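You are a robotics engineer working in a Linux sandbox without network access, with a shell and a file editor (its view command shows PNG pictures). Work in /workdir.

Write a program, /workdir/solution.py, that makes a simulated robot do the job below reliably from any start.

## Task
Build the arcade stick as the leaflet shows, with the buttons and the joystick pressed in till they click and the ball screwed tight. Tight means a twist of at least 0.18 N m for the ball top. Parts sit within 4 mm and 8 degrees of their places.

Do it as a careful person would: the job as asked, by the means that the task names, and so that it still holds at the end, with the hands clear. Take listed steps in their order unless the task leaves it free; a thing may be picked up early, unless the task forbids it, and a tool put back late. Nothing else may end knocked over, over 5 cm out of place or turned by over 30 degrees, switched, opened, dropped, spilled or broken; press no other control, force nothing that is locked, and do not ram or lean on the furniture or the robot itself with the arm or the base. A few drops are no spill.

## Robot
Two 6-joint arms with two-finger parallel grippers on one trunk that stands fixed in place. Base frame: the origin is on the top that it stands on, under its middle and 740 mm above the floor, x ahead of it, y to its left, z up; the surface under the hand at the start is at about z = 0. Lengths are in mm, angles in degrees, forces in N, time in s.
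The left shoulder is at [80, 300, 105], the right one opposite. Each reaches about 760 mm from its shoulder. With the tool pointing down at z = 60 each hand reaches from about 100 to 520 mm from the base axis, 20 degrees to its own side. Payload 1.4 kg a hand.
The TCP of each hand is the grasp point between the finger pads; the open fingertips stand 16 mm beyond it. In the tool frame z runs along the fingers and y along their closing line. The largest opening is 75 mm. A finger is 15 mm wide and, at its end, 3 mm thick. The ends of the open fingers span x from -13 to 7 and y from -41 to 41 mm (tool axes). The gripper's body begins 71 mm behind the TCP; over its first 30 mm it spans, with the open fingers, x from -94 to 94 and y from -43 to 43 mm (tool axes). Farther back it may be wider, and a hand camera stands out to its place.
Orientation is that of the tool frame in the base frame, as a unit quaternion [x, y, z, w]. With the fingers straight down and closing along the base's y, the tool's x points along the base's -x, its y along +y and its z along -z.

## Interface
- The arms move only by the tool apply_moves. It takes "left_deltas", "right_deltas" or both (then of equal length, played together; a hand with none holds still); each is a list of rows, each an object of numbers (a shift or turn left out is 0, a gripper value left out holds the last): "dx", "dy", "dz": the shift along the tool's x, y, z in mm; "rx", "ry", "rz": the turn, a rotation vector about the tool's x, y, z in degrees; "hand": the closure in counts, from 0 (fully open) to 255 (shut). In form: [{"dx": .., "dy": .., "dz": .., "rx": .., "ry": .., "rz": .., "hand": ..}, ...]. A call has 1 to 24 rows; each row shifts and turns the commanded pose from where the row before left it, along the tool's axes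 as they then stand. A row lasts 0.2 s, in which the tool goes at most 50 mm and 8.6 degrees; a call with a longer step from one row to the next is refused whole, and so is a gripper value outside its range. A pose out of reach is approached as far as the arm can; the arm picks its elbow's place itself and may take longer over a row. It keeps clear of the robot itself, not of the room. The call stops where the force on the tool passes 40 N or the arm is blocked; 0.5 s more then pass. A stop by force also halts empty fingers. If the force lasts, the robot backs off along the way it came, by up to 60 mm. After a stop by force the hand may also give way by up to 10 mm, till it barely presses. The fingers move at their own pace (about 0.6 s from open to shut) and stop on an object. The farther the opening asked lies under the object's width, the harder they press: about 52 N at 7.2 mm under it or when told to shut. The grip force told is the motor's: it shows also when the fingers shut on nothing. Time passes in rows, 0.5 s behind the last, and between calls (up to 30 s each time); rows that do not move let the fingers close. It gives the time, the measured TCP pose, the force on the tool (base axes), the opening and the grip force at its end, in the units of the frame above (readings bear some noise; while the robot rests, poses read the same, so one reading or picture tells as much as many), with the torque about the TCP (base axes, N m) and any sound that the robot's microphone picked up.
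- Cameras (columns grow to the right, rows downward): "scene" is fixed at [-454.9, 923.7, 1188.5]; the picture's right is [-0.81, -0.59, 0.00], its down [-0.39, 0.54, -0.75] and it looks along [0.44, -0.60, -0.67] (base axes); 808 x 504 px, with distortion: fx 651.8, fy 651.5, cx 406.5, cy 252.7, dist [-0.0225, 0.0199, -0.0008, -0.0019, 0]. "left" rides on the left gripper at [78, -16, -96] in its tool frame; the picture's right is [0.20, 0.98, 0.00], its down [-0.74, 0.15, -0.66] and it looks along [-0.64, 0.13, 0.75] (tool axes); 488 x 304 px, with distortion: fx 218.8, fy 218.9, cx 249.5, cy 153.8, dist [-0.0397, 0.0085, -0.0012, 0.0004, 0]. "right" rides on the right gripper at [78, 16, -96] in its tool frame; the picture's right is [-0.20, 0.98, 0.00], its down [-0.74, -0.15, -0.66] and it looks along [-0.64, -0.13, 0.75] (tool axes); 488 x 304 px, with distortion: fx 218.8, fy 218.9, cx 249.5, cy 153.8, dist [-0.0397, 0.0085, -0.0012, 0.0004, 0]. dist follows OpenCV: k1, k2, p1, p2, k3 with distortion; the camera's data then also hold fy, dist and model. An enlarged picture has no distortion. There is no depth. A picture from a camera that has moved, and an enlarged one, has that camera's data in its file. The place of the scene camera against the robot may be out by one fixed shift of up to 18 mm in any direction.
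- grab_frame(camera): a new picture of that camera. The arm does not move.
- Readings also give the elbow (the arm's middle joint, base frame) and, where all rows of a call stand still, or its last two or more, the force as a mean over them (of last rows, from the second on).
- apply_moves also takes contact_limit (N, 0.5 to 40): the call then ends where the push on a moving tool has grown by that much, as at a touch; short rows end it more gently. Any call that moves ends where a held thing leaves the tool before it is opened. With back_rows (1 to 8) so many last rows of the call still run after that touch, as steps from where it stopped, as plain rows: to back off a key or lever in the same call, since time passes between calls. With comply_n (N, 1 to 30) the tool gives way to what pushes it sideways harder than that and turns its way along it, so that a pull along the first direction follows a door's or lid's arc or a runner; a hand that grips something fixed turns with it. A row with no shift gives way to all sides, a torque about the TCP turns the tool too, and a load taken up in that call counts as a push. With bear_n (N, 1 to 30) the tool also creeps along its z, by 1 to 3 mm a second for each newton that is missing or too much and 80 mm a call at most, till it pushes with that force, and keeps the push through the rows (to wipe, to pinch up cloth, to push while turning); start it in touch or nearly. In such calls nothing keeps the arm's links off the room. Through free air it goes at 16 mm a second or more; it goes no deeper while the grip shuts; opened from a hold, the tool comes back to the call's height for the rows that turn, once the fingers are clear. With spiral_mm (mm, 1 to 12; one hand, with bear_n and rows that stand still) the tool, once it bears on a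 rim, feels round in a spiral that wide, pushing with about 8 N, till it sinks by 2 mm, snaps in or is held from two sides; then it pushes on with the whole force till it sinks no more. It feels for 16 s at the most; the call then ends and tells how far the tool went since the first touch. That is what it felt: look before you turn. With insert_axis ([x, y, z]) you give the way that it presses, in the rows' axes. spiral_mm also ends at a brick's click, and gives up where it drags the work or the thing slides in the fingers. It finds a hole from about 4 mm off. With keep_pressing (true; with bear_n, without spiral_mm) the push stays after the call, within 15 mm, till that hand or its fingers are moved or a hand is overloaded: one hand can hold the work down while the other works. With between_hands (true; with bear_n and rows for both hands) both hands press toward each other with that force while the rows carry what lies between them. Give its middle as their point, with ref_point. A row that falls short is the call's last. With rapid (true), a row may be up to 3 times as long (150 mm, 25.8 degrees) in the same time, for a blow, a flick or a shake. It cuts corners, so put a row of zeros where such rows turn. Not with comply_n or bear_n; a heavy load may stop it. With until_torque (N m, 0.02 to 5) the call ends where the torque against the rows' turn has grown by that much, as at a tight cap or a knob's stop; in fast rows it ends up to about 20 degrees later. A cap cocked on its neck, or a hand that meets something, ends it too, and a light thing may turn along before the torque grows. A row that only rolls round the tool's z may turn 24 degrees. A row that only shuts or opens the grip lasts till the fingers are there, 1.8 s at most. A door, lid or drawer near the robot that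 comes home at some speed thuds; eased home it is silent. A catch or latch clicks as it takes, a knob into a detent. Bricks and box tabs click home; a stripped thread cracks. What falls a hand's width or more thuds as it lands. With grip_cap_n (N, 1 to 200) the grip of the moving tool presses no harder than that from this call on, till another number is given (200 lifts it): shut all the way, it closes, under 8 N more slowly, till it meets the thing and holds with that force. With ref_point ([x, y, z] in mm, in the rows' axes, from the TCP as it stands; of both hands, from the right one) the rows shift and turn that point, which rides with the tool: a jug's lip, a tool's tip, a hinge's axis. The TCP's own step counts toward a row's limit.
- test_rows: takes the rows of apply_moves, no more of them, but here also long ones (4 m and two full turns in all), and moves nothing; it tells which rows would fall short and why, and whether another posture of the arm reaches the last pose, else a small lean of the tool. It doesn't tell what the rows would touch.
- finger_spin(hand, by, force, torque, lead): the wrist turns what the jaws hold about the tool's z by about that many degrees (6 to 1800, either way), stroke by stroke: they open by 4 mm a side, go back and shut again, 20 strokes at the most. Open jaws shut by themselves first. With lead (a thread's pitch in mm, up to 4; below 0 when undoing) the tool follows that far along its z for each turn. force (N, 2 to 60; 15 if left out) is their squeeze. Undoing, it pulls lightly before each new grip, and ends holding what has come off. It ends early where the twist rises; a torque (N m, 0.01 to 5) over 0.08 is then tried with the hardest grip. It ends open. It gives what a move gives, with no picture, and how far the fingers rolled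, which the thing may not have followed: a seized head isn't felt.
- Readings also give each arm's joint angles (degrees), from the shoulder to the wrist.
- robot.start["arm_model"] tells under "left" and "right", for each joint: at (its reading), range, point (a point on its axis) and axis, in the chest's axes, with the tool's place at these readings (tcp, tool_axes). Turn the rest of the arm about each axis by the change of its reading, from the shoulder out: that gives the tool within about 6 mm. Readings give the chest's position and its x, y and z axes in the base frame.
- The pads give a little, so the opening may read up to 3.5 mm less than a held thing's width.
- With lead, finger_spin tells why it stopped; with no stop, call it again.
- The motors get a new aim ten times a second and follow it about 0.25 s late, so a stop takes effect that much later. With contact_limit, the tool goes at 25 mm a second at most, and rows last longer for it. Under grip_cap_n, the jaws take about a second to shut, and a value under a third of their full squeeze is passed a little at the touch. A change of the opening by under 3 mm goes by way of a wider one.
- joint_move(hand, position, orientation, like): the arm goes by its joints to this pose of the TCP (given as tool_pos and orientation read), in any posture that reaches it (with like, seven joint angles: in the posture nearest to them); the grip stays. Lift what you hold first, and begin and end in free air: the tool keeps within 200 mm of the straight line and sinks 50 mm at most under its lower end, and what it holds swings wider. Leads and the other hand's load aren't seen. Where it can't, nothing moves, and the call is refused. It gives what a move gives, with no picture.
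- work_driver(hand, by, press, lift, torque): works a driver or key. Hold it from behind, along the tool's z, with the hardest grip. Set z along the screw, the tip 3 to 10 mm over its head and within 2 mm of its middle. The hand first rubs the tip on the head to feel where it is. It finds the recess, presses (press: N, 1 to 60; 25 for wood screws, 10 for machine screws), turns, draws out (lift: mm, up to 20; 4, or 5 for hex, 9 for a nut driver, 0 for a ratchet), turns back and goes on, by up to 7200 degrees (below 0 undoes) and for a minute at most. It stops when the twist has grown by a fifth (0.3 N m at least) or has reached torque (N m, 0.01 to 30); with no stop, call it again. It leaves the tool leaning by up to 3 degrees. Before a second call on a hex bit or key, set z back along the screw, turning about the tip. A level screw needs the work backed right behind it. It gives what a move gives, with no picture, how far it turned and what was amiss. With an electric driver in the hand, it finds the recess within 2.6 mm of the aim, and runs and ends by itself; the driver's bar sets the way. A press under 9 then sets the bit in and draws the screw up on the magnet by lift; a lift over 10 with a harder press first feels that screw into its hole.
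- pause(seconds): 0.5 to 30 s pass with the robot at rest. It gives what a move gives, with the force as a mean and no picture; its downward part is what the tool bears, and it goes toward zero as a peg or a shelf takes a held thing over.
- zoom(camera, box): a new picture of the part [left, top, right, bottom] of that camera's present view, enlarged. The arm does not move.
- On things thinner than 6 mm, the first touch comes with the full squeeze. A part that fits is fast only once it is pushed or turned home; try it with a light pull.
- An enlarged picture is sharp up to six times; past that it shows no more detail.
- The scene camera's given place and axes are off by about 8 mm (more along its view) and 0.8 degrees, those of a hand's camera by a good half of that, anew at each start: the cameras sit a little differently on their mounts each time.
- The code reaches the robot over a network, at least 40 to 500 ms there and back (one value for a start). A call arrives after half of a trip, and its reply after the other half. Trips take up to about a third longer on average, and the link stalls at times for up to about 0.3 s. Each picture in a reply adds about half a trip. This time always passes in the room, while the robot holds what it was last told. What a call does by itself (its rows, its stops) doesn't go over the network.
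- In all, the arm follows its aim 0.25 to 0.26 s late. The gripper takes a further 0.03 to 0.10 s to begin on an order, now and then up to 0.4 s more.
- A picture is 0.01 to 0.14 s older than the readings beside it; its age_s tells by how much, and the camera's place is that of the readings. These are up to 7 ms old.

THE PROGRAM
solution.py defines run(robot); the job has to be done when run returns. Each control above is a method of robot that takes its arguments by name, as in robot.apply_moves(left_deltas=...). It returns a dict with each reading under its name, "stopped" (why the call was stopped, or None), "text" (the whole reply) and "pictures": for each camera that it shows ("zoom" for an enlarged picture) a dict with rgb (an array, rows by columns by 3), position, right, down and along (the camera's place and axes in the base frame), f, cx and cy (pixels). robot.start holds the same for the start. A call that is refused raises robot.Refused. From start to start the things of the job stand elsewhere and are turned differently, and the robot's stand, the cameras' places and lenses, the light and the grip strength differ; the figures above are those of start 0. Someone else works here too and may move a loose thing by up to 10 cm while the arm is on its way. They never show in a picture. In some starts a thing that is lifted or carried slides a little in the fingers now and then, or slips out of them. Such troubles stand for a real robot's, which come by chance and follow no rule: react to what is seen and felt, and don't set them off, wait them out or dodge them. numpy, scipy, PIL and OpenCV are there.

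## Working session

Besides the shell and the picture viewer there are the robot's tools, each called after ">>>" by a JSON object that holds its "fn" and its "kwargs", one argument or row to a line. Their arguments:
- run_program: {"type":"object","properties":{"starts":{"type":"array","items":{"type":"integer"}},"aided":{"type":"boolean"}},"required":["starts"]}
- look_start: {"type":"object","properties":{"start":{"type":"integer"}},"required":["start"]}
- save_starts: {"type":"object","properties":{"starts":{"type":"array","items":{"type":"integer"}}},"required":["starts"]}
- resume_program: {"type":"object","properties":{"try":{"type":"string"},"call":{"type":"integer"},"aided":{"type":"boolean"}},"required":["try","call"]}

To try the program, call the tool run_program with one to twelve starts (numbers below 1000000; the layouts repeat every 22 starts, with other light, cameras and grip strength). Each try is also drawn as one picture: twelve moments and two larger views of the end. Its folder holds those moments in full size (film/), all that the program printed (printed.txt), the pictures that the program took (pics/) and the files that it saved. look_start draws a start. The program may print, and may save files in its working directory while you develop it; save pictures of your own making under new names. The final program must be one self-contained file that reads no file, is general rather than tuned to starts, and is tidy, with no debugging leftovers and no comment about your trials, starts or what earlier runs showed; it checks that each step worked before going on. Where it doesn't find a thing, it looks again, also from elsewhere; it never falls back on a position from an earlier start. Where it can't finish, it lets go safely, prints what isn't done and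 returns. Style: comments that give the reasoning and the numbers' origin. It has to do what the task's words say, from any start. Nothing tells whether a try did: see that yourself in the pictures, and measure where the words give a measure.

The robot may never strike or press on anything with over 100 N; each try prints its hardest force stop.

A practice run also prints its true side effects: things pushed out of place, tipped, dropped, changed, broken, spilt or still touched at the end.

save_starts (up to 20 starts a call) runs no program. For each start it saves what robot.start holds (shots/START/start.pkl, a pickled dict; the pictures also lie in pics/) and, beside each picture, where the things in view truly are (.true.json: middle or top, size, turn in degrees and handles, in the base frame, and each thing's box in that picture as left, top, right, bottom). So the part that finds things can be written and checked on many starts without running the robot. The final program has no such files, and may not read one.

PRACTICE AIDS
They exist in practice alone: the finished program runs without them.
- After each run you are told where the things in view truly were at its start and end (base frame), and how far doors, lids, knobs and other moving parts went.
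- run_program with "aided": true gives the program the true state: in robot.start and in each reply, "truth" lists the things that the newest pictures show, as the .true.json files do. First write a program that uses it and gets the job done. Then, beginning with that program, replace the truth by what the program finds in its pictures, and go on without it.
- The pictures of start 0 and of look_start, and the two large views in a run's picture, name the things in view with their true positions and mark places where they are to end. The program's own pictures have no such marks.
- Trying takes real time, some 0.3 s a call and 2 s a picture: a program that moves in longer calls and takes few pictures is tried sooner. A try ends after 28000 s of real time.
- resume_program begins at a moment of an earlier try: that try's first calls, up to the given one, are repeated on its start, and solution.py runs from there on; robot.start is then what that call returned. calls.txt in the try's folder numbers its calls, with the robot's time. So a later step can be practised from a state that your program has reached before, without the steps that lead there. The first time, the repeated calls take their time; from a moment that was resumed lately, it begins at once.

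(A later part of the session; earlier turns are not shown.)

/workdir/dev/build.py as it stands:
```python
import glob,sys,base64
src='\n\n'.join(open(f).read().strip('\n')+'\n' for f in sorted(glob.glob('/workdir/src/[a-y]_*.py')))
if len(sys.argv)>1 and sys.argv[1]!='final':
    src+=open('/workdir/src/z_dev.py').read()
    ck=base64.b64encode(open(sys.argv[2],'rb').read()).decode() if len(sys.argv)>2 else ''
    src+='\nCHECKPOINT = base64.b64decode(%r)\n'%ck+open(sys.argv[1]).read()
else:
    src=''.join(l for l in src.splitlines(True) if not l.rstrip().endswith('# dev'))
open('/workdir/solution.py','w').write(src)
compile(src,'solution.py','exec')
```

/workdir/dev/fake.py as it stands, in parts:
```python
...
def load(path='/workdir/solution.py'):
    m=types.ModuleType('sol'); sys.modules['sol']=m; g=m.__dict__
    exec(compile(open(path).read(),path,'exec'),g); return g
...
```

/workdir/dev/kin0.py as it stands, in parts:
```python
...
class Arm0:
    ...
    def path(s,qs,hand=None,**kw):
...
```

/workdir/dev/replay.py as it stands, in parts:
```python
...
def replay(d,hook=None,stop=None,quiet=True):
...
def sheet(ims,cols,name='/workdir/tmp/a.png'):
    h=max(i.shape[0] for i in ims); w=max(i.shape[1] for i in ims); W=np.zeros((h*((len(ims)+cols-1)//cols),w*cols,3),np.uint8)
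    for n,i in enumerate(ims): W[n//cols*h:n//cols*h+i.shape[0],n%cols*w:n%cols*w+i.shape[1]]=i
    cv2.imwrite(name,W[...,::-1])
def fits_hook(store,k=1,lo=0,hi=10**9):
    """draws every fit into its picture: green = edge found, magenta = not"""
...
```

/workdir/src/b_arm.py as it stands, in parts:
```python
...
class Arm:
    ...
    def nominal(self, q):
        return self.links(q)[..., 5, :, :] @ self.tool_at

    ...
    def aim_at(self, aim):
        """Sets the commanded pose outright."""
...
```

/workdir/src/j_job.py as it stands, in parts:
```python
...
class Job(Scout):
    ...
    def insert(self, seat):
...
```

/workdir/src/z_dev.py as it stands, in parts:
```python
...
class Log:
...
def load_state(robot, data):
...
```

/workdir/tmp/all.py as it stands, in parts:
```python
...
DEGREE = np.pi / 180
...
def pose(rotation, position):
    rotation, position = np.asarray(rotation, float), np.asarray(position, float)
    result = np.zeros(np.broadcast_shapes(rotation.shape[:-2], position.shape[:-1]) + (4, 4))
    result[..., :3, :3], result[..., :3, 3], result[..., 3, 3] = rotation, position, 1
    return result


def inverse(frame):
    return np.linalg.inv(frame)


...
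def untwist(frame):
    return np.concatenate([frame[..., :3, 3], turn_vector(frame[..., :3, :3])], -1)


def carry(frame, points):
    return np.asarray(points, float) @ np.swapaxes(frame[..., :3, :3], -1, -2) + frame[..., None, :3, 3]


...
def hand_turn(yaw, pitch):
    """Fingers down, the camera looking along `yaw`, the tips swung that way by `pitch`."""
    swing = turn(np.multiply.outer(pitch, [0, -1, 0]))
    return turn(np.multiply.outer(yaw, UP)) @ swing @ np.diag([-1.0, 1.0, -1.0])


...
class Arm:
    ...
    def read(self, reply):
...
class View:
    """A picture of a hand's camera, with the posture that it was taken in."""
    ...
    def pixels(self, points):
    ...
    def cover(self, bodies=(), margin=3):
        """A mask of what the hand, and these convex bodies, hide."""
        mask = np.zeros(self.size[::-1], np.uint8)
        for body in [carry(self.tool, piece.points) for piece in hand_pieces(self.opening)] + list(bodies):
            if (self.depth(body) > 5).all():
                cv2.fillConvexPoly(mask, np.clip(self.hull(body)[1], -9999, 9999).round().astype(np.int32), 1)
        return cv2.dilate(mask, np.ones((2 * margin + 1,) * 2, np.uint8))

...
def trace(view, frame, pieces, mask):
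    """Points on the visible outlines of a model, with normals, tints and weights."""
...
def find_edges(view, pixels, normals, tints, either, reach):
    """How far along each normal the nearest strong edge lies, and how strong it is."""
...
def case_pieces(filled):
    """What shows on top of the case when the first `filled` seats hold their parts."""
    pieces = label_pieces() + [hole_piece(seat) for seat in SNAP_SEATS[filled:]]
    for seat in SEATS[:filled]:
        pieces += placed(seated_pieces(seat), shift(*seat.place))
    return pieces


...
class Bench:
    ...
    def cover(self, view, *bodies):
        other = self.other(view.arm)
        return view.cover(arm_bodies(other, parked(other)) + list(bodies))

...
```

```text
truly, at the end (base frame, mm): arcade stick case middle [281.0, -290.0, 26.0], turned -1.0 degrees; dust washer middle [341.0, -48.0, 15.0], turned -77.0 degrees; shaft sleeve middle [243.0, -41.0, 16.0], turned 132.0 degrees; joystick unit middle [453.0, -142.0, 37.0], turned 137.0 degrees; ball top middle [254.0, -129.0, 16.0], turned 116.0 degrees; red arcade button middle [112.0, -510.0, 15.0], turned -175.0 degrees; yellow arcade button middle [420.0, -239.0, -721.0], turned 63.0 degrees; green arcade button middle [350.0, -283.0, 45.0], turned -173.0 degrees; blue arcade button middle [380.0, -425.0, 15.0], turned 47.0 degrees; green arcade button middle [219.0, 47.0, 85.0], turned 91.0 degrees; blue arcade button middle [392.0, -296.0, 45.0], turned -36.0 degrees; red arcade button middle [266.0, -294.0, 45.0], turned 15.0 degrees; yellow arcade button middle [308.0, -283.0, 45.0], turned -140.0 degrees; small orange button middle [309.0, -231.0, 45.0], turned -42.0 degrees; small purple button middle [351.0, -231.0, 45.0], turned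 -13.0 degrees; sound card middle [237.0, 166.0, 38.0], turned -90.0 degrees
[ 0.5 -0.2 -0.7  0.   0.8  0.1]
   [196] apply_moves: heard: snap
 369.1 [196] pressed [ 1.2 -1.5 -0.2  0.   0.   0. ] 8 F [-1.4 -0.4  6.7]
 371.9 [198] --- blue button right 2.8 True [ 289.6 -472.1   15. ] pitch 0
 375.2 [201] seen [-2.6  1.9  0. ] 2.1
 381.5 [203] gripped [ 0.1  1.6 -1.2  0.1 -0.   0.4] 32.0 F [-1.   0.4  3.3]
 384.9 [205] held 0.97 n 36 [ 1.  -0.  -1.4  0.3 -1.5 -0. ]
 384.9 [205] case [-1.2  0.5 -0.2  0.3  0.4  0.1] F [-0.7  0.6  1.8]
 387.2 [207] held 0.95 n 59 [-0.1  0.3  0.6  0.8  0.1 -0. ]
 387.2 [207] case [-1.2 -1.1 -0.3  0.4  0.1  0.2] F [-0.1  1.2  1.3]
 387.2 [207] seen [ 0.3 -0.  26.9  0.6 -0.2 -0. ] F [-0.1  1.2  1.3]
 387.2 [207] trimmed [ 0.3 -0.  26.9  0.6 -0.2 -0. ] F [-0.1  1.2  1.3]
 390.1 [209] sunk [-1.6  1.6  9.4  2.1  2.5 -0.1] F [-1.2  0.1  1.6]
 392.5 [211] case [-2.   0.1 -0.8  0.5 -0.8  0.1] F [-0.6  0.1 -1.3]
 392.5 [211] seated 1.00 n 76 [ 0.  -0.2 -1.  -0.   1.5  0.2]
   [213] apply_moves: heard: snap
 397.6 [213] pressed [-0.2 -0.8 -0.8  0.   0.   0. ] 8 F [-2.7 -0.5  8.1]
 400.4 [215] --- green button right 9.1 False [ 562.6 -494.2   15. ] pitch 26
 404.9 [218] seen [ 9.1 -2.2  0. ] 2.1
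 423.4 [230] gripped [ 9.3 -5.9 -2.7 -1.  -5.9  1.6] 0.0 F [-2.3  0.4  3.8]
The green button: the fingers closed to 0.0 mm.
 423.4 [230] SETBACK
 426.2 [231] --- green button right 9.2 False [ 571.7 -496.4   15. ] pitch 26
The green button: it is not where it was.
 429.4 [234] SETBACK
 434.6 [235] --- green button right 9.0 False [ 552.8 -504.8   15. ] pitch 26
 437.4 [238] seen [-2.2 -0.3  0. ] 2.1
 456.0 [250] gripped [ 1.1 -1.5 -2.5 -0.6  0.7  0. ] 32.0 F [ 2.8 -1.7  0.3]
Traceback (most recent call last):
  File "solution.py", line 2160, in run
    real_run(robot)
    ~~~~~~~~^^^^^^^
  File "solution.py", line 2070, in run
    undone = Job(robot).build()
  File "solution.py", line 1744, in build
    self.persist(seat)
    ~~~~~~~~~~~~^^^^^^
  File "solution.py", line 1759, in persist
    self.fetch(seat)
    ~~~~~~~~~~^^^^^^
  File "solution.py", line 1824, in fetch
    self.put_down(seat)
    ~~~~~~~~~~~~~^^^^^^
  File "solution.py", line 1866, in put_down
    self.see_load(self.look(), 4)
    ~~~~~~~~~~~~~^^^^^^^^^^^^^^^^
  File "solution.py", line 1850, in see_load
    found = sight_load(view, kind, held, off)
  File "solution.py", line 986, in sight_load
    slid = block((-5, 0, 5), (0,), (-3, 3, 9), (0,), np.array([-15, 0, 15]) * DEGREE, (0,))
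TypeError: block() takes 3 positional arguments but 6 were given
cpu 41

start 54: the program ran to its end; ended at 399 s after 196 calls; force stops 0; side effects: none; picture: runs/022_start54/film.png
truly, at the start (base frame, mm): arcade stick case middle [330.0, -40.0, 26.0], turned -90.0 degrees; shaft sleeve middle [453.0, -82.0, 16.0], turned -132.0 degrees; joystick unit middle [430.0, 232.0, 37.0], turned -152.0 degrees; ball top middle [468.0, 143.0, 16.0], turned 179.0 degrees; red arcade button middle [202.0, -343.0, 15.0], turned -96.0 degrees; green arcade button middle [287.0, -401.0, 15.0], turned 122.0 degrees; blue arcade button middle [306.0, -235.0, 15.0], turned 2.0 degrees; green arcade button middle [219.0, -222.0, 15.0], turned 24.0 degrees; blue arcade button middle [389.0, -233.0, 15.0], turned 174.0 degrees; red arcade button middle [366.0, -334.0, 15.0], turned -113.0 degrees; yellow arcade button middle [469.0, -370.0, 15.0], turned -135.0 degrees; small orange button middle [132.0, -83.0, 15.0], turned 34.0 degrees; boot stick middle [367.0, 319.0, 29.0], turned -90.0 degrees; memory module middle [367.0, 355.0, 28.0], turned -90.0 degrees; memory module middle [367.0, 395.0, 28.0], turned -90.0 degrees; card holder middle [337.0, 365.0, 8.0], turned -90.0 degrees
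truly, at the end (base frame, mm): arcade stick case middle [330.0, -40.0, 26.0], turned -90.0 degrees; dust washer middle [313.0, 148.0, 15.0], turned -117.0 degrees; shaft sleeve middle [453.0, -82.0, 16.0], turned -132.0 degrees; joystick unit middle [430.0, 232.0, 37.0], turned -152.0 degrees; ball top middle [468.0, 143.0, 16.0], turned 179.0 degrees; red arcade button middle [202.0, -343.0, 15.0], turned -96.0 degrees; yellow arcade button middle [233.0, 155.0, 15.0], turned 115.0 degrees; green arcade button middle [287.0, -401.0, 15.0], turned 122.0 degrees; blue arcade button middle [306.0, -235.0, 15.0], turned 2.0 degrees; green arcade button middle [219.0, -222.0, 15.0], turned 24.0 degrees; blue arcade button middle [389.0, -233.0, 15.0], turned 174.0 degrees; red arcade button middle [326.0, -25.0, 45.0], turned 7.0 degrees; yellow arcade button middle [338.0, -67.0, 45.0], turned -91.0 degrees; small orange button middle [390.0, -67.0, 45.0], turned -101.0 degrees; small purple button middle [390.0, -109.0, 45.0], turned 163.0 degrees; sound card middle [237.0, 366.0, 38.0], turned -90.0 degrees
-0.8  0.1]
 242.4 [124] case [ 0.  -2.2  0.7 -0.2  0.2 -0.1] F [-0.5  0.1 -1.2]
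 242.4 [124] seated 1.00 n 76 [-0.  -0.5  0.6 -1.5 -0.2  0.1]
   [126] apply_moves: heard: snap
 247.5 [126] pressed [-2.2 -1.1 -0.1  0.   0.   0. ] 8 F [-1.4 -0.4  6.6]
 250.5 [128] --- yellow button right 4.9 True [ 478.1 -377.1   15. ] pitch 6
 256.0 [131] seen [-1.5  1.8  0. ] 2.1
 269.5 [139] gripped [ 0.2 -0.4  0.8 -0.3 -0.1  0.1] 32.1 F [-1.4  0.3  2. ]
 274.1 [141] held 0.79 n 31 [ 0.8  0.6 -0.9  1.  -1.  -0. ]
 274.1 [141] case [-0.8 -1.2 -1.   0.   0.  -0.1] F [2.8 1.5 0.8]
 276.5 [143] held 0.87 n 59 [-0.2  0.1 -0.1 -1.1  1.4 -0. ]
 276.5 [143] case [-0.2 -0.5 -0.4  0.1 -0.2 -0.1] F [-0.9  0.2  1.5]
 276.5 [143] seen [ 0.3 -1.6 27.   0.   1.7 -0.1] F [-0.9  0.2  1.5]
 284.2 [149] trimmed [ 0.2  0.1 24.7  0.5  2.   0.1] F [ 1.4  1.4 -0.4]
 286.7 [151] sunk [-0.4  0.1 15.2  0.7  3.4  0.1] F [-0.6  0.   0.5]
 289.3 [153] case [-1.1 -0.3 -0.3  0.1 -0.1  0.1] F [ 0.5  0.2 -1.5]
 289.3 [153] seated 0.88 n 66 [ 0.8 -0.  -0.  -1.4  0.1 -0. ]
   [155] apply_moves: heard: snap
 294.6 [155] pressed [-0.8 -0.7  0.8  0.   0.   0. ] 8 F [ 0.4 -0.2  5.8]
 297.6 [157] --- green button right 3.1 True [ 228.9 -225.1   15. ] pitch 0
The green button: the case is not where it was.
 300.7 [159] SETBACK
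 308.6 [162] --- green button right 3.1 True [ 228.9 -225.1   15. ] pitch 0
The green button: the case is not where it was.
 313.4 [164] SETBACK
 321.8 [167] --- green button right 3.1 True [ 228.9 -225.1   15. ] pitch 0
The green button: the case is not where it was.
 326.6 [169] SETBACK
 334.8 [172] --- green button right 3.1 True [ 228.9 -225.1   15. ] pitch 0
The green button: the case is not where it was.
 339.7 [174] SETBACK
 348.0 [177] --- green button right 3.1 True [ 228.9 -225.1   15. ] pitch 0
The green button: the case is not where it was.
 352.9 [179] SETBACK
 361.2 [182] --- green button right 3.1 True [ 228.9 -225.1   15. ] pitch 0
The green button: the case is not where it was.
 366.1 [184] SETBACK
 374.4 [187] --- green button right 3.1 True [ 228.9 -225.1   15. ] pitch 0
The green button: the case is not where it was.
 379.3 [189] SETBACK
 387.6 [192] --- green button right 3.1 True [ 228.9 -225.1   15. ] pitch 0
The green button: the case is not where it was.
 392.4 [194] SETBACK
Giving up: the green button could not be fitted.
Not done: green button, blue button, green button, blue button, red button, yellow button, joystick, dust washer, shaft sleeve, ball top
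cpu 33

start 55: the program ran to its end; ended at 242 s after 146 calls; force stops 0; side effects: stick button7 is still touched; picture: runs/022_start55/film.png
truly, at the start (base frame, mm): arcade stick case middle [298.0, -147.0, 26.0], turned -178.0 degrees; dust washer middle [388.0, 10.0, 15.0], turned -104.0 degrees; shaft sleeve middle [467.0, 54.0, 16.0], turned -127.0 degrees; joystick unit middle [136.0, 47.0, 37.0], turned 176.0 degrees; ball top middle [510.0, 102.0, 16.0], turned 85.0 degrees; red arcade button middle [482.0, -76.0, 15.0], turned 51.0 degrees; yellow arcade button middle [475.0, -376.0, 15.0], turned -86.0 degrees; green arcade button middle [141.0, -387.0, 15.0], turned -127.0 degrees; blue arcade button middle [251.0, -330.0, 15.0], turned -175.0 degrees; green arcade button middle [443.0, -519.0, 15.0], turned -114.0 degrees; blue arcade button middle [363.0, -288.0, 15.0], turned 107.0 degrees; red arcade button middle [359.0, -516.0, 15.0], turned -158.0 degrees; yellow arcade button middle [216.0, -402.0, 15.0], turned 0.0 degrees; small orange button middle [347.0, 145.0, 15.0], turned -78.0 degrees; small purple button middle [259.0, 25.0, 15.0], turned -37.0 degrees; memory module middle [367.0, 295.0, 28.0], turned -90.0 degrees
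truly, at the end (base frame, mm): arcade stick case middle [298.0, -147.0, 26.0], turned -178.0 degrees; dust washer middle [388.0, 10.0, 15.0], turned -104.0 degrees; shaft sleeve middle [467.0, 54.0, 16.0], turned -127.0 degrees; joystick unit middle [136.0, 47.0, 37.0], turned 176.0 degrees; ball top middle [510.0, 102.0, 16.0], turned 85.0 degrees; red arcade button middle [482.0, -76.0, 15.0], turned 51.0 degrees; yellow arcade button middle [475.0, -376.0, 15.0], turned -86.0 degrees; green arcade button middle [141.0, -387.0, 15.0], turned -127.0 degrees; blue arcade button middle [251.0, -330.0, 15.0], turned -175.0 degrees; green arcade button middle [443.0, -519.0, 15.0], turned -114.0 degrees; blue arcade button middle [363.0, -288.0, 15.0], turned 107.0 degrees; red arcade button middle [313.0, -143.0, 45.0], turned -111.0 degrees; yellow arcade button middle [270.0, -156.0, 75.0], turned 62.0 degrees; small orange button middle [273.0, -208.0, 45.0], turned -120.0 degrees; small purple button middle [231.0, -210.0, 45.0], turned -61.0 degrees; sound card middle [237.0, 266.0, 38.0], turned -90.0 degrees
5  1.9 -0. ]
 174.1 [94] case [-0.5  0.4  0.1 -0.   0.1  0. ] F [-0.3 -0.6  0.2]
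 174.1 [94] seen [ 1.2 -0.5 28.8 -1.1  1.3  0.1] F [-0.3 -0.6  0.2]
 181.6 [102] trimmed [ 0.7  0.5 25.4 -1.5  1.9  0.1] F [ 0.3 -0.1 -0.6]
 183.4 [104] sunk [-0.8 -2.1 11.6 -5.   4.3  0. ] F [-0.6 -0.4  0.3]
 185.8 [106] case [-0.7 -0.6 -0.1 -0.3  0.6  0.1] F [-0.8 -0.4 -1. ]
 185.8 [106] seated 1.00 n 63 [ 0.5 -0.  -1.3 -0.7  0.2  0. ]
   [108] apply_moves: heard: snap
 190.1 [108] pressed [-0.4  0.3  1.3  0.   0.   0. ] 8 F [-2.6 -0.7  5.8]
 192.5 [110] --- red button right 2.9 True [ 366.9 -517.4   15. ] pitch 0
 196.3 [113] seen [0.2 0.7 0. ] 2.1
 207.0 [121] gripped [ 0.3 -1.5 -0.7  0.   0.2 -0.1] 31.7 F [-1.1  0.8  0.4]
 211.6 [123] held 0.97 n 36 [-0.1 -0.4 -0.2 -0.6  0.6  0. ]
 211.6 [123] case [ 0.2  0.   0.4  0.2 -0.   0.1] F [ 0.3 -0.1  0.6]
 213.3 [125] held 0.94 n 58 [-0.4 -0.1  0.4 -0.7  1.9  0. ]
 213.3 [125] case [ 0.5 -0.6  0.5  0.  -0.1 -0. ] F [1.8 1.8 0.4]
 213.3 [125] seen [-0.1 -0.1 26.1  1.2  2.   0. ] F [1.8 1.8 0.4]
 215.3 [127] trimmed [ 0.5 -0.2 25.9  1.1  2.   0.1] F [-0.7  0.1 -0.4]
 217.2 [129] sunk [-1.1  0.2 10.5  2.   4.8  0. ] F [-0.6 -0.1  0.1]
 219.6 [131] case [-0.2 -1.5  0.9  0.   0.1 -0. ] F [ 0.6 -0.4 -2.5]
 219.6 [131] seated 1.00 n 76 [ 0.6 -0.4 -0.8 -1.4  0.4  0.1]
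   [133] apply_moves: heard: snap
 223.7 [133] pressed [-0.5  0.5  0.3  0.   0.   0. ] 8 F [-1.3 -1.   8.3]
 226.0 [135] --- yellow button right 2.8 True [ 223.4 -401.2   15. ] pitch 0
 229.7 [138] seen [-0.6  0.1 -0. ] 2.1
 236.4 [142] gripped [-0.2 -0.9  0.2 -0.4 -0.4 -0.2] 31.9 F [ 0.9 -0.4 -0.1]
 240.2 [144] held 0.75 n 27 [ 1.6  0.3 -1.  -0.3 -0.5  0. ]
 240.2 [144] case [ 0.1 -0.2 -0.   0.1 -0.2  0. ] F [ 0.  -0.3  1.1]
Traceback (most recent call last):
  File "solution.py", line 2160, in run
    real_run(robot)
    ~~~~~~~~^^^^^^^
  File "solution.py", line 2070, in run
    undone = Job(robot).build()
  File "solution.py", line 1744, in build
    self.persist(seat)
    ~~~~~~~~~~~~^^^^^^
  File "solution.py", line 1760, in persist
    self.insert(seat)
    ~~~~~~~~~~~^^^^^^
  File "solution.py", line 1912, in insert
    self.see_load(view, 2)
    ~~~~~~~~~~~~~^^^^^^^^^
  File "solution.py", line 1850, in see_load
    found = sight_load(view, kind, held, off)
  File "solution.py", line 986, in sight_load
    slid = block((-5, 0, 5), (0,), (-3, 3, 9), (0,), np.array([-15, 0, 15]) * DEGREE, (0,))
TypeError: block() takes 3 positional arguments but 6 were given
cpu 31
```

```bash
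cd /workdir; grep -nE "^The|heard: [^s]|dev:|stopped|Giving|put down|misfits" runs/022_start53/printed.txt | cut -c1-220; echo; grep -n -B12 -A14 "thud" runs/022_start53/printed.txt | cut -c1-150 | head -70
```

```text
1: 105.4 [42] misfits [0.5 0.7 0.7 0.7 0.6 1.  0.8 1.  0.6 0.4 0.5 0.4 0.5] 15 [np.float64(0.8793969849246231), np.float64(0.8755760368663594)]
48:   [129] apply_moves: stopped in row 11 (right hand): the held thing left the tool; the commanded pose is now the measured one
49:The yellow button: the right arm was stopped: stopped in row 11 (right hand): the held thing left the tool; the commanded pose is now the measured one.
51:   [131] apply_moves: heard: thud
55:The yellow button: the fingers closed to 0.0 mm.
58:dev: gone yellow button [ 258.2 -575.3   15. ] 0.0
59:The yellow button: it is not where it was.
65: 296.7 [152] put down [201.2  42.5   0.7]
111:The green button: the fingers closed to 0.0 mm.
114:The green button: it is not where it was.

39- 221.6 [114] trimmed [ 0.5 -1.  25.6  1.5  0.5  0. ] F [-0.4 -0.1 -0.5]
40- 223.9 [116] sunk [-2.4  2.2  8.8  4.9  4.1 -0. ] F [-1.4 -0.3 -0.5]
41- 226.5 [118] case [-2.2 -0.4  0.3  0.3  0.3  0.1] F [-0.6  0.2 -1.3]
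42- 226.5 [118] seated 1.00 n 77 [ 0.3 -0.2 -0.6 -0.2  0.4  0.2]
43-   [120] apply_moves: heard: snap
44- 231.7 [120] pressed [ 0.8 -0.4  0.3  0.   0.   0. ] 8 F [-1.8  0.7  6.4]
45- 234.6 [122] --- yellow button right 2.8 True [ 164. -493.   15.] pitch 0
46- 238.0 [126] seen [-2.7  1.5 -0. ] 2.1
47- 244.7 [128] gripped [-0.1 -0.8 -0.8 -0.1  0.   0.3] 32.0 F [0.3 0.2 2.8]
48-   [129] apply_moves: stopped in row 11 (right hand): the held thing left the tool; the commanded pose is now the measured one
49-The yellow button: the right arm was stopped: stopped in row 11 (right hand): the held thing left the tool; the commanded pose is now the measured 
50- 247.6 [129] SETBACK
51:   [131] apply_moves: heard: thud
52- 251.2 [131] --- yellow button right 8.8 False [ 255.8 -569.9   15. ] pitch 26
53- 255.8 [134] seen [ 2.4 -5.4  0. ] 2.1
54- 264.7 [138] gripped [ 1.2  0.3 -0.9  0.3  0.   0. ] 0.0 F [-0.6  1.   0.2]
55-The yellow button: the fingers closed to 0.0 mm.
56- 264.7 [138] SETBACK
57- 267.5 [139] --- yellow button right 8.9 False [ 258.2 -575.3   15. ] pitch 26
58-dev: gone yellow button [ 258.2 -575.3   15. ] 0.0
59-The yellow button: it is not where it was.
60- 270.2 [141] SETBACK
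61- 273.6 [142] --- yellow button right 9.4 False [ 187.2 -606.5   15. ] pitch 34
62- 276.5 [145] seen [-0.7  0.9  0. ] 2.1
63- 282.9 [147] gripped [-0.1 -0.   0.2 -0.   0.2  0.3] 32.0 F [0.5 1.3 2.9]
64- 292.1 [150] held 0.80 n 35 [ 0.5  1.9 -1.  -1.2  0.4  0. ]
65- 296.7 [152] put down [201.2  42.5   0.7]
```

View /workdir/runs/022_start53/film.png

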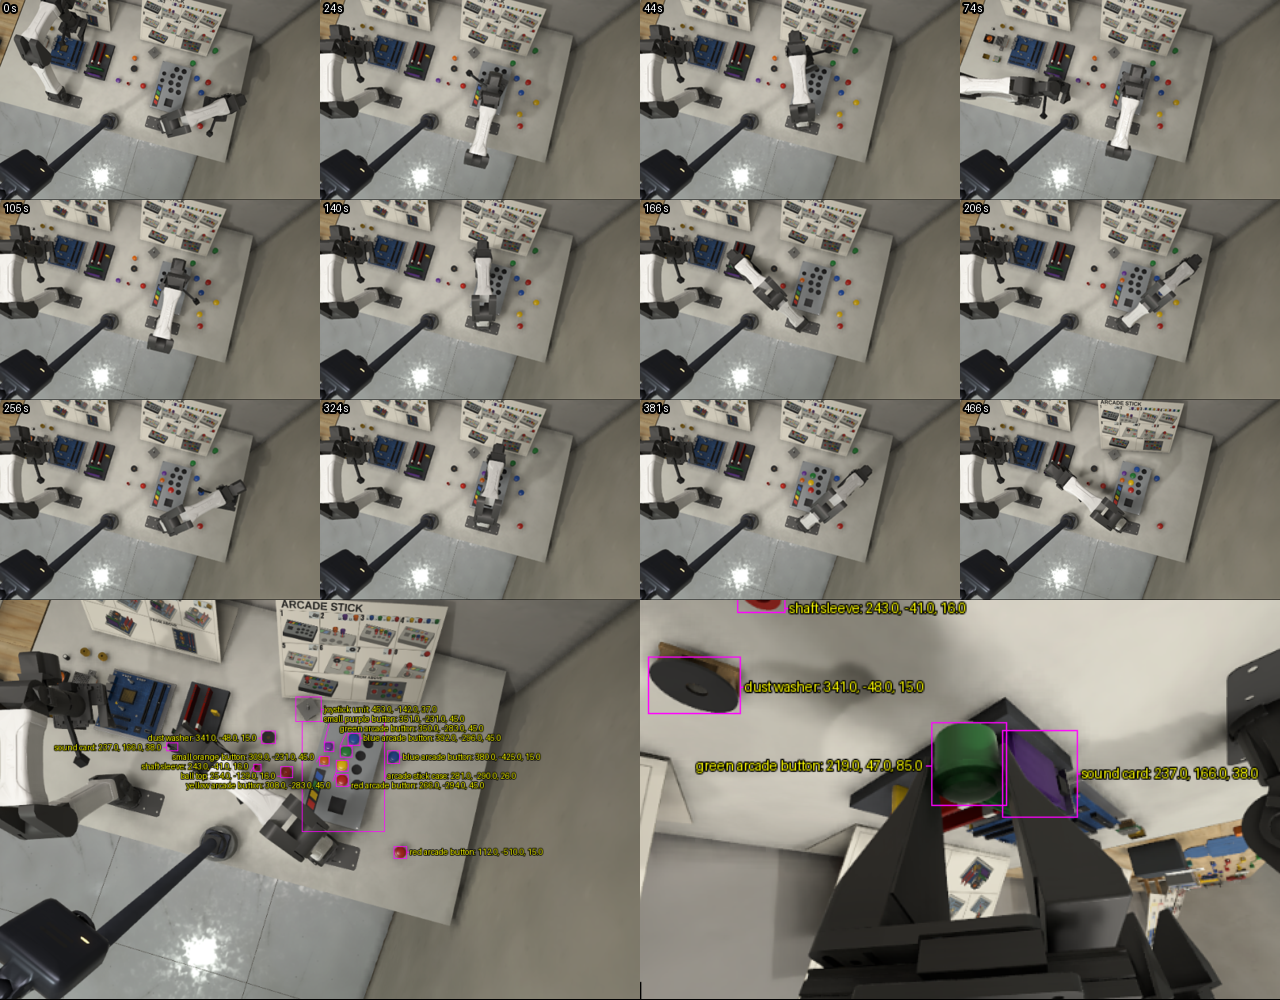

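```bash
cd /workdir; cat > dev/lg.py <<'E'
"""lg.py run from to [truth-word]: one line a call"""
import pickle,sys,glob,numpy as np
np.set_printoptions(precision=1,suppress=True,linewidth=200)
d=glob.glob(f'/workdir/runs/{sys.argv[1]}*')[0]; start,calls=pickle.load(open(d+'/log.pkl','rb'))
side=None
for i,(n,k,r) in enumerate(calls,1):
    side=k.get('hand') or k.get('camera') or ('left' if 'left_deltas' in k else 'right' if 'right_deltas' in k else side)
    if not int(sys.argv[2])<=i<=int(sys.argv[3]): continue
    if isinstance(r,str): print(i,n,'REFUSED',r[:80]); continue
    if side+'_tool_pos' in r: print(i,n[:5],side[0],r['time_s'],len(k.get(side+'_deltas',[])) or '',np.array(r[side+'_tool_pos']),np.delete(r[side+'_joint angles'],2),'F',np.array(r[side+'_force']),'o',r[side+'_opening'],r.get('heard') or '',(r['stopped'] or '')[:60])
    else: print(i,n)
    if len(sys.argv)>4:
        for t in r.get('truth',[]):
            if sys.argv[4] in t['name']: print('      ',t['name'],t['centre'],t['yaw'],t['tilt'])
E
python3 dev/lg.py 022_start53 126 147 yellow; sed -n 66,75p runs/022_start53/printed.txt | cut -c1-140;  python3 dev/lg.py 022_start53 216 240 green | grep -v "45.0\]"
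```

```text
126 zoom
       yellow arcade button [177.0, -491.0, 15.0] -4.0 0
       yellow arcade button [270.0, -569.0, 15.0] 140.0 0
127 apply r 242.5 8 [ 174.6 -503.1   30.1] [-57.1   1.1 125.   50.5  88.3 -25.9] F [1.  0.9 2. ] o 51.3  
       yellow arcade button [177.0, -491.0, 15.0] -4.0 0
       yellow arcade button [270.0, -569.0, 15.0] 140.0 0
128 apply r 244.7 6 [ 174.7 -503.3   29.9] [-57.    1.1 125.1  50.4  88.3 -25.9] F [0.9 0.4 5. ] o 32.0  
       yellow arcade button [177.0, -491.0, 15.0] -3.0 0
       yellow arcade button [270.0, -569.0, 15.0] 140.0 0
129 apply r 247.6 16 [ 269.6 -417.6  120.9] [-28.5  -0.2 105.3  72.   88.1 -11.8] F [ 0.2 -0.8  0.3] o 0.0  stopped in row 11 (right hand): the held thing left the tool
       yellow arcade button [430.0, -576.0, 16.0] 137.0 84
       yellow arcade button [273.0, -575.0, 15.0] 134.0 0
130 joint r 248.6  [ 269.4 -418.1  120.8] [-28.5  -0.2 105.3  72.   88.  -12.4] F [-0.5 -0.2 -1. ] o 0.0  
       yellow arcade button [471.0, -675.0, 16.0] 115.0 84
       yellow arcade button [273.0, -575.0, 15.0] 134.0 0
131 apply r 251.2 9 [ 267.9 -418.   148.9] [-28.6   0.1  98.7  78.7  88.3 -11.4] F [-2.2  0.7 -2.3] o 9.9 thud 
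       yellow arcade button [393.0, -252.0, -721.0] 110.0 135
       yellow arcade button [273.0, -575.0, 15.0] 134.0 0
132 apply r 255.8 15 [ 269.6 -576.8  107.5] [-50.2   1.9 107.9  46.1 104.6  37.6] F [0.6 0.  0.2] o 51.3  
       yellow arcade button [420.0, -239.0, -721.0] 63.0 135
       yellow arcade button [273.0, -575.0, 15.0] 134.0 0
133 grab_frame
       yellow arcade button [420.0, -239.0, -721.0] 63.0 135
       yellow arcade button [273.0, -575.0, 15.0] 134.0 0
134 zoom
       yellow arcade button [420.0, -239.0, -721.0] 63.0 135
       yellow arcade button [273.0, -575.0, 15.0] 134.0 0
135 apply r 260.0 9 [ 273.6 -584.7   38.3] [-50.5   7.3 118.4  29.9 104.7  37.6] F [0.2 0.2 1.8] o 51.3  
       yellow arcade button [420.0, -239.0, -721.0] 63.0 135
       yellow arcade button [202.0, -607.0, 15.0] 132.0 0
136 joint r 261.1  [ 273.8 -584.5   37.3] [-50.5   7.5 118.4  29.9 104.7  37.6] F [-1.4  0.5  0.9] o 51.3  
       yellow arcade button [420.0, -239.0, -721.0] 63.0 135
       yellow arcade button [202.0, -607.0, 15.0] 132.0 0
137 pause r 262.3  [ 273.8 -584.4   37.2] [-50.5   7.5 118.4  29.9 104.6  37.6] F [-0.8  1.1  1. ] o 51.3  
       yellow arcade button [420.0, -239.0, -721.0] 63.0 135
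       yellow arcade button [202.0, -607.0, 15.0] 132.0 0
138 apply r 264.7 6 [ 273.6 -584.2   35.1] [-50.5   7.8 118.4  29.9 104.7  37.6] F [-0.9  1.2 -0.6] o 0.0  
       yellow arcade button [420.0, -239.0, -721.0] 63.0 135
       yellow arcade button [202.0, -607.0, 15.0] 132.0 0
139 apply r 267.5 9 [ 274.3 -581.4   63.2] [-50.1   5.8 113.8  37.  104.6  37.8] F [-0.6  0.5 -2.8] o 9.9  
       yellow arcade button [420.0, -239.0, -721.0] 63.0 135
       yellow arcade button [202.0, -607.0, 15.0] 132.0 0
140 apply r 270.2 5 [ 274.2 -585.1  107.3] [-50.4   3.4 106.5  45.3 104.8  37.7] F [ 0.2 -0.1  0.8] o 51.0  
       yellow arcade button [420.0, -239.0, -721.0] 63.0 135
       yellow arcade button [202.0, -607.0, 15.0] 132.0 0
141 grab_frame
       yellow arcade button [420.0, -239.0, -721.0] 63.0 135
       yellow arcade button [202.0, -607.0, 15.0] 132.0 0
142 apply r 273.6 8 [ 276.4 -583.4  134.6] [-50.    3.1 100.6  51.5 104.7  37.8] F [ 0.4  0.3 -1.9] o 60.9  
       yellow arcade button [420.0, -239.0, -721.0] 63.0 135
       yellow arcade button [202.0, -607.0, 15.0] 132.0 0
143 apply r 276.5 6 [ 200.6 -615.9  110.5] [-62.5  -5.8 117.8  33.7 103.6  24.4] F [0.  0.6 2. ] o 51.0  
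       yellow arcade button [420.0, -239.0, -721.0] 63.0 135
       yellow arcade button [202.0, -607.0, 15.0] 132.0 0
144 grab_frame
       yellow arcade button [420.0, -239.0, -721.0] 63.0 135
       yellow arcade button [202.0, -607.0, 15.0] 132.0 0
145 zoom
       yellow arcade button [420.0, -239.0, -721.0] 63.0 135
       yellow arcade button [202.0, -607.0, 15.0] 132.0 0
146 apply r 280.7 9 [ 198.3 -615.9   38.7] [-62.8  -1.3 131.1  15.6 103.4  23.8] F [0.8 0.7 2. ] o 51.0  
       yellow arcade button [420.0, -239.0, -721.0] 63.0 135
       yellow arcade button [202.0, -607.0, 15.0] 132.0 0
147 apply r 282.9 6 [ 198.4 -616.1   38.6] [-62.8  -1.3 131.1  15.5 103.3  23.7] F [-0.2  1.7  2.6] o 32.0  
       yellow arcade button [420.0, -239.0, -721.0] 63.0 135
       yellow arcade button [202.0, -607.0, 15.0] 132.0 1
 299.5 [153] --- yellow button right 2.8 True [201.2  42.5  15. ] pitch 0
 302.5 [156] seen [0.  1.9 0. ] 2.1
 309.1 [158] gripped [ 1.3 -0.5  1.1 -0.2 -0.2  0.1] 32.0 F [0.5 2.  5.2]
 313.8 [160] held 1.00 n 38 [-1.  -0.1 -0.2 -0.2  0.6 -0. ]
 313.8 [160] case [-1.3 -0.5 -0.4  0.4  0.  -0.2] F [0.4 0.6 0.3]
 316.1 [162] held 0.98 n 61 [-0.3  0.1  0.6  0.3  0.6 -0. ]
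 316.1 [162] case [-1.3 -0.3  0.2  0.7  0.1  0.2] F [3.2 0.4 0.2]
 316.1 [162] seen [ 0.8  0.1 28.  -0.6 -0.5  0. ] F [3.2 0.4 0.2]
 323.6 [168] trimmed [ 0.1  0.9 24.9 -0.9 -0.4 -0. ] F [-0.9 -0.3  0.3]
 325.9 [170] sunk [-0.3 -2.8  9.2 -4.7  0.4 -0.1] F [-1.1 -0.1  0.1]
216 apply r 404.9 14 [ 572.7 -500.6  103. ] [-23.3  58.5  23.6  71.2  78.6 -19.9] F [ 3.6 -1.2  0.7] o 52.0  
       green arcade button [577.0, -493.0, 15.0] 52.0 0
217 grab_frame
       green arcade button [577.0, -493.0, 15.0] 52.0 0
218 zoom
       green arcade button [577.0, -493.0, 15.0] 52.0 0
219 apply r 409.5 10 [ 590.2 -499.4   69.2] [-23.1  51.6  46.   51.2  76.5 -20.1] F [-1.3 -2.2  7.2] o 52.0  
       green arcade button [577.0, -493.0, 15.0] 52.0 0
220 joint r 410.6  [ 583.2 -500.2   54. ] [-23.9  48.   56.4  43.6  74.8 -20.5] F [ 1.5 -1.9  3.3] o 52.0  
       green arcade button [577.0, -493.0, 15.0] 52.0 0
221 pause r 411.9  [ 584.1 -501.    54.1] [-23.9  47.9  56.8  43.1  74.7 -20.8] F [ 0.9 -2.1  3.9] o 52.0  
       green arcade button [577.0, -493.0, 15.0] 52.0 0
222 joint r 412.9  [ 584.1 -500.5   52.1] [-23.9  48.   57.1  42.8  74.8 -20.8] F [-6.3  1.5  5.8] o 52.0  
       green arcade button [577.0, -493.0, 15.0] 52.0 0
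223 pause r 414.2  [ 584.2 -500.6   51.9] [-23.9  48.   57.1  42.7  74.8 -20.8] F [-6.4  0.   6.8] o 52.0  
       green arcade button [577.0, -493.0, 15.0] 52.0 0
224 joint r 415.2  [ 584.4 -500.8   51.8] [-23.9  48.   57.1  42.7  74.8 -20.9] F [-6.3 -0.4  7.4] o 52.0  
       green arcade button [577.0, -493.0, 15.0] 52.0 0
225 pause r 416.5  [ 584.5 -500.9   51.7] [-23.9  48.   57.1  42.6  74.8 -21. ] F [-7.   0.6  8. ] o 52.0  
       green arcade button [577.0, -493.0, 15.0] 52.0 0
226 joint r 417.5  [ 584.3 -501.    51.2] [-23.9  48.   57.2  42.5  74.7 -21.1] F [-11.5   2.3   6.8] o 52.0  
       green arcade button [577.0, -493.0, 15.0] 52.0 0
227 pause r 418.8  [ 584.9 -501.    51.3] [-23.9  48.1  57.   42.5  74.6 -21.1] F [-10.4   2.1   6.7] o 52.0  
       green arcade button [577.0, -493.0, 15.0] 52.0 0
228 joint r 419.7  [ 585.4 -501.1   51.5] [-23.9  48.2  57.   42.5  74.6 -21.1] F [-7.   0.6  7.6] o 52.0  
       green arcade button [577.0, -493.0, 15.0] 52.0 0
229 pause r 421.0  [ 586.  -501.4   52. ] [-23.9  48.2  57.   42.3  74.5 -21.1] F [-6.6  2.   7.9] o 52.0  
       green arcade button [577.0, -493.0, 15.0] 52.0 0
230 apply r 423.4 6 [ 594.3 -508.6   38.3] [-23.7  50.   57.   39.2  76.2 -21.4] F [-0.1  0.1  3.1] o 0.0  
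       green arcade button [571.0, -502.0, 15.0] 32.0 0
231 apply r 426.2 9 [ 593.7 -509.9   50.8] [-23.7  51.1  51.8  44.3  76.8 -21.1] F [-5.7  1.2 -1.3] o 9.9  
       green arcade button [567.0, -504.0, 15.0] 30.0 0
232 apply r 429.4 8 [ 585.4 -500.6   88.9] [-22.4  53.3  37.9  58.8  79.9 -19.7] F [ 5.6 -2.8  1.2] o 51.7  
       green arcade button [567.0, -504.0, 15.0] 30.0 0
233 grab_frame
       green arcade button [567.0, -504.0, 15.0] 30.0 0
234 zoom
       green arcade button [567.0, -504.0, 15.0] 30.0 0
235 apply r 434.6 12 [ 586.4 -501.7   99.4] [-22.5  50.3  41.9  55.5  79.9 -19.4] F [ 6.  -2.6  1. ] o 61.5  
       green arcade button [567.0, -504.0, 15.0] 30.0 0
236 apply r 437.4 6 [ 564.8 -510.4   91.7] [-24.2  54.5  33.9  65.6  79.3 -21. ] F [ 4.6 -2.5  0.9] o 51.7  
       green arcade button [567.0, -504.0, 15.0] 30.0 0
237 grab_frame
       green arcade button [567.0, -504.0, 15.0] 30.0 0
238 zoom
       green arcade button [567.0, -504.0, 15.0] 30.0 0
239 apply r 442.2 10 [ 562.2 -506.8   32.8] [-24.6  48.9  58.   46.2  77.1 -21.6] F [ 0.8 -2.   4.7] o 51.7  
       green arcade button [567.0, -504.0, 15.0] 30.0 0
240 joint r 443.2  [ 561.  -508.7   32.5] [-24.8  50.1  55.6  48.6  77.  -22.5] F [-6.9  3.1  1.6] o 51.7  
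       green arcade button [567.0, -504.0, 15.0] 30.0 0
```

```bash
cd /workdir; cat > tmp/r1.py <<'E'
import sys; sys.path.insert(0,'dev')
from replay import *
ims=[]
for run,ns in (('022_start54',[159]),('022_start45',[374,378,415,421])):
    st={}
    def hook(g,r):
        fits_hook(st,1.3,min(ns),max(ns))(g,r); real=g['fit']
        def fit(view,*a,**k):
            f=real(view,*a,**k)
            if r.n in ns: print(run,r.n,round(f.support,2),f.count)
            return f
        g['fit']=fit
    replay(run,hook,max(ns))
    ims+=[im for (n,_),im in st.items() if n in ns]
sheet(ims,2)
E
python3 tmp/r1.py
```

```text
022_start54 159 0.6 114
022_start54 159 0.58 110
DIVERGED at 212 apply_moves joint_move
```

View /workdir/tmp/a.png

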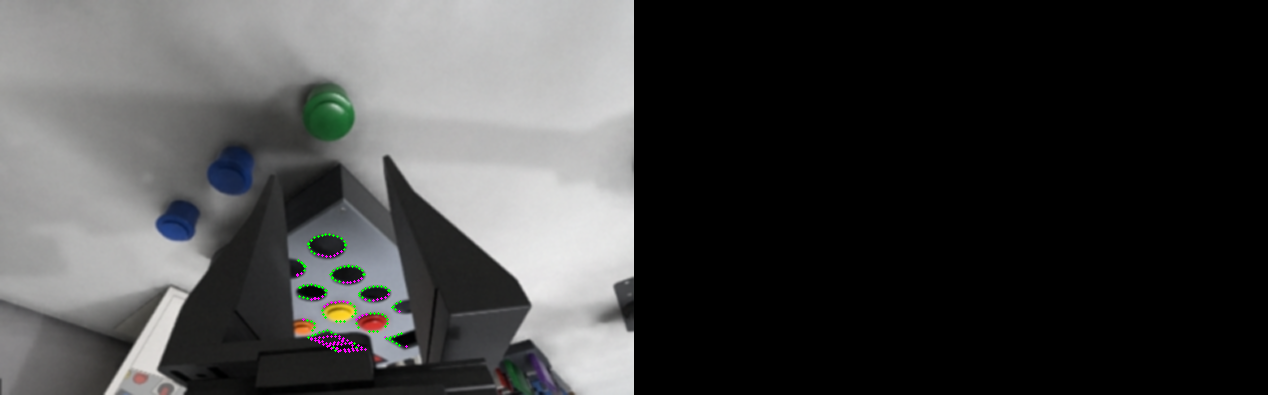

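```bash
cd /workdir; cat > dev/at.py <<'E'
"""at(run, n) -> job as of the last checkpoint with the arms read up to call n, the View of that call (if any), its truth."""
import glob,pickle,sys,types,cv2,numpy as np
def current():
    src=''.join(open(f).read() for f in sorted(glob.glob('/workdir/src/[a-z]_*.py')))
    m=types.ModuleType('sol'); sys.modules['sol']=m; open('/workdir/tmp/all.py','w').write(src); exec(compile(src,'/workdir/tmp/all.py','exec'),m.__dict__); return m.__dict__
G=current(); globals().update({k:v for k,v in G.items() if not k.startswith('__')})
np.set_printoptions(precision=2,suppress=True,linewidth=200)
_logs={}
def log_of(run):
    d=glob.glob(f'/workdir/runs/{run}*')[0]
    if d not in _logs:
        if len(_logs)>2: _logs.clear()
        _logs[d]=pickle.load(open(d+'/log.pkl','rb'))
    return d,*_logs[d]
class R: pass
def side_of(k): return k.get('hand') or k.get('camera') or ('left' if 'left_deltas' in k else 'right' if 'right_deltas' in k else None)
def view_of(job,call):
    n,k,r=call; p=list(r['pictures'].values())[0]
    return View(dict(p,rgb=cv2.imdecode(p['rgb'],1)),job.arms[k['camera']=='right'])
def walk(run,n):
    """yields (number, job, call) from the last checkpoint before n on"""
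    d,start,calls=log_of(run); cks=sorted(glob.glob(d+'/ck_*.bin')); ck=([c for c in cks if int(c.split('ck_')[1][:4])<n] or cks[:1])[-1]
    r=R(); job,_=load_state(r,open(ck,'rb').read()); r.t=0; r.calls=[]; side=None
    for i,(name,k,rep) in enumerate(calls,1):
        side=side_of(k) or side
        if side: job.arm=job.arms[side=='right']
        if i<n-40: continue
        if not isinstance(rep,str) and 'left_tool_pos' in rep: job.arm.read(rep)
        if i>=n: yield i,job,(name,k,rep)
def at(run,n):
    i,job,call=next(walk(run,n))
    return job,(view_of(job,call) if call[0] in('zoom','grab_frame') else None),call[2].get('truth')
def show(v,k=1,gain=200): return cv2.resize(np.clip(v.image*gain,0,255).astype(np.uint8),None,fx=k,fy=k,interpolation=cv2.INTER_CUBIC)
def draw(im,view,frame,pieces,k=1,mask=None):
    P,N,T,W,E=trace(view,frame,pieces,view.cover() if mask is None else mask)
    if len(P)>1:
        px=view.pixels(carry(frame,P)); off,st=find_edges(view,px,N,T,E,2)
        for u,ok in zip(px,(st>.012)&(abs(off)<1.1)): cv2.circle(im,tuple(((u+.5)*k-.5).round().astype(int).tolist()),1,(0,255,0) if ok else (255,0,255),-1)
    return im
def outline(im,mask,k=1):
    for c in cv2.findContours(mask,cv2.RETR_LIST,cv2.CHAIN_APPROX_SIMPLE)[0]: cv2.polylines(im,[((c+.5)*k).astype(np.int32)],True,(255,255,0),1)
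    return im
def sheet(ims,cols,name='/workdir/tmp/a.png'):
    h=max(i.shape[0] for i in ims); w=max(i.shape[1] for i in ims); W=np.zeros((h*((len(ims)+cols-1)//cols),w*cols,3),np.uint8)
    for n,i in enumerate(ims): W[n//cols*h:n//cols*h+i.shape[0],n%cols*w:n%cols*w+i.shape[1]]=i
    cv2.imwrite(name,W[...,::-1])
E
cat > tmp/r2.py <<'E'
exec(open('dev/at.py').read())
ims=[]
for run,n,filled,gain in (('022_start45',374,11,200),('022_start45',378,11,200),('022_start45',415,12,200),('022_start54',159,4,900)):
    job,v,T=at(run,n); b=job.bench; b.filled=filled; m=b.cover(v); scale=v.focal[0]/max(130,v.eye[2])
    f=fit(v,b.case,case_pieces(filled),[5]*3+[.6*DEGREE]*3,5*scale,v.tool,m); print(n,f.support,f.count,[(t['name'],t['centre'],t['tilt']) for t in T if 'joy' in t['name'] or 'wash' in t['name']])
    ims.append(outline(draw(show(v,1.3,gain),v,f.pose,case_pieces(filled),1.3,m),m,1.3))
sheet(ims,2)
E
python3 tmp/r2.py; grep -n -A8 -- "--- joystick" runs/022_start45/printed.txt | cut -c1-150
```

```text
374 0.660436137071651 424 [('dust washer', [271.0, 185.0, 15.0], 0), ('joystick unit', [314.0, 61.0, 62.0], 0)]
378 0.6926658905704307 595 [('dust washer', [271.0, 185.0, 15.0], 0), ('joystick unit', [314.0, 61.0, 62.0], 0)]
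415 0.6230215827338129 433 [('dust washer', [314.0, 62.0, 85.0], 37), ('joystick unit', [314.0, 61.0, 61.0], 0)]
159 0.6 114 [('joystick unit', [430.0, 232.0, 37.0], 0)]
166: 528.9 [322] --- joystick left 0.8 True [465.  199.2  36.5] pitch 6
167- 535.2 [326] seen [-1.7 -1.7  0. ] 1.9
168- 542.4 [330] gripped [-0.4  1.5  0.9 -0.2  0.5  0.1] 7.9 F [ 3.1 -0.5 -0.1]
169- 546.1 [332] held 0.82 n 86 [-0.6  0.5  0.9  0.4  2.3 -0.6]
170- 546.1 [332] case [-0.5  0.2  1.1 -0.  -0.3 -0. ] F [ 2.6 -2.1  0.2]
171- 548.2 [334] held 0.83 n 128 [-0.2 -0.   0.1 -0.3  0.3  0.3]
172- 548.2 [334] case [-0.8  0.8  0.5  0.1 -0.2 -0. ] F [ 3.5 -2.4 -0.6]
173- 548.2 [334] seen [-0.6  1.4 32.7 -0.   0.6  0.5] F [ 3.5 -2.4 -0.6]
174- 558.0 [344] trimmed [-0.7  1.2 30.6  0.3 -0.   9. ] F [ 2.1 -1.7 -0.3]
```

View /workdir/tmp/a.png

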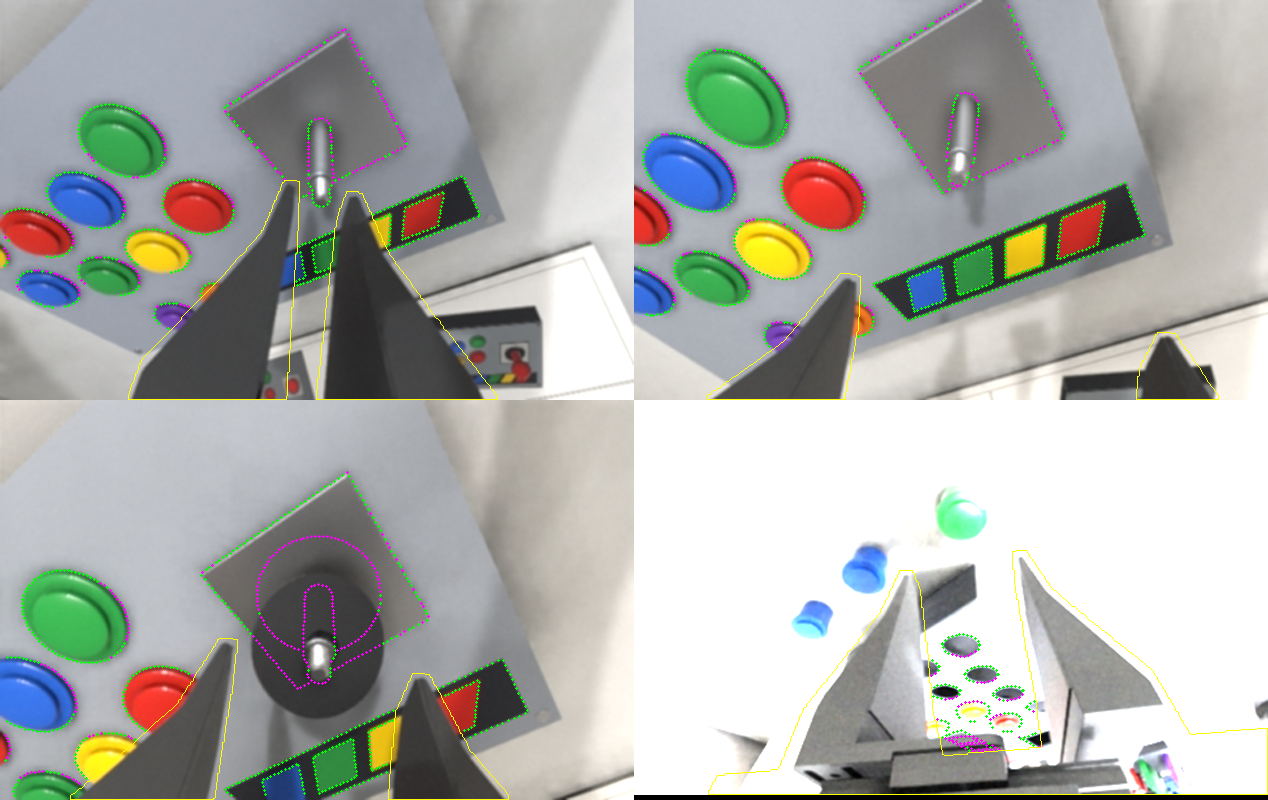

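```bash
cd /workdir; cat > dev/e5.py <<'E'
def run(robot):
    robot = Log(robot); out = []
    job = Job(robot); arm = job.arms[1]
    print(arm.base, np.degrees(arm.limits))
    arm.errors = arm.errors * 0
    arm.aim_at(arm.q); here = arm.nominal(arm.aim)
    def row(a, b):
        s = untwist(inverse(a) @ b)
        return dict(zip(("dx", "dy", "dz", "rx", "ry", "rz"), np.r_[s[:3], np.degrees(s[3:])].tolist()))
    for heading in (0, -60):
      for z in (25, 60, 110, 170):
        for roll in (0, 45, 80, 110, -80):
          for pitch in (0, 15, -15) if heading == 0 else (0,):
            h = heading * DEGREE
            P = [pose(hand_turn(h + roll * DEGREE, pitch * DEGREE), arm.base * [1, 1, 0] + [r * np.cos(h), r * np.sin(h), z]) for r in [250] + list(range(200, 59, -7))]
            P = [here] + P
            r = robot.r.test_rows(right_deltas=[row(a, b) for a, b in zip(P, P[1:])])
            out.append((heading, z, roll, pitch, r['text']))
    pickle.dump(out, open('rows.pkl', 'wb')); print(out[0][-1][:1200])
E
python3 dev/build.py dev/e5.py
```

```text
(no output)
```

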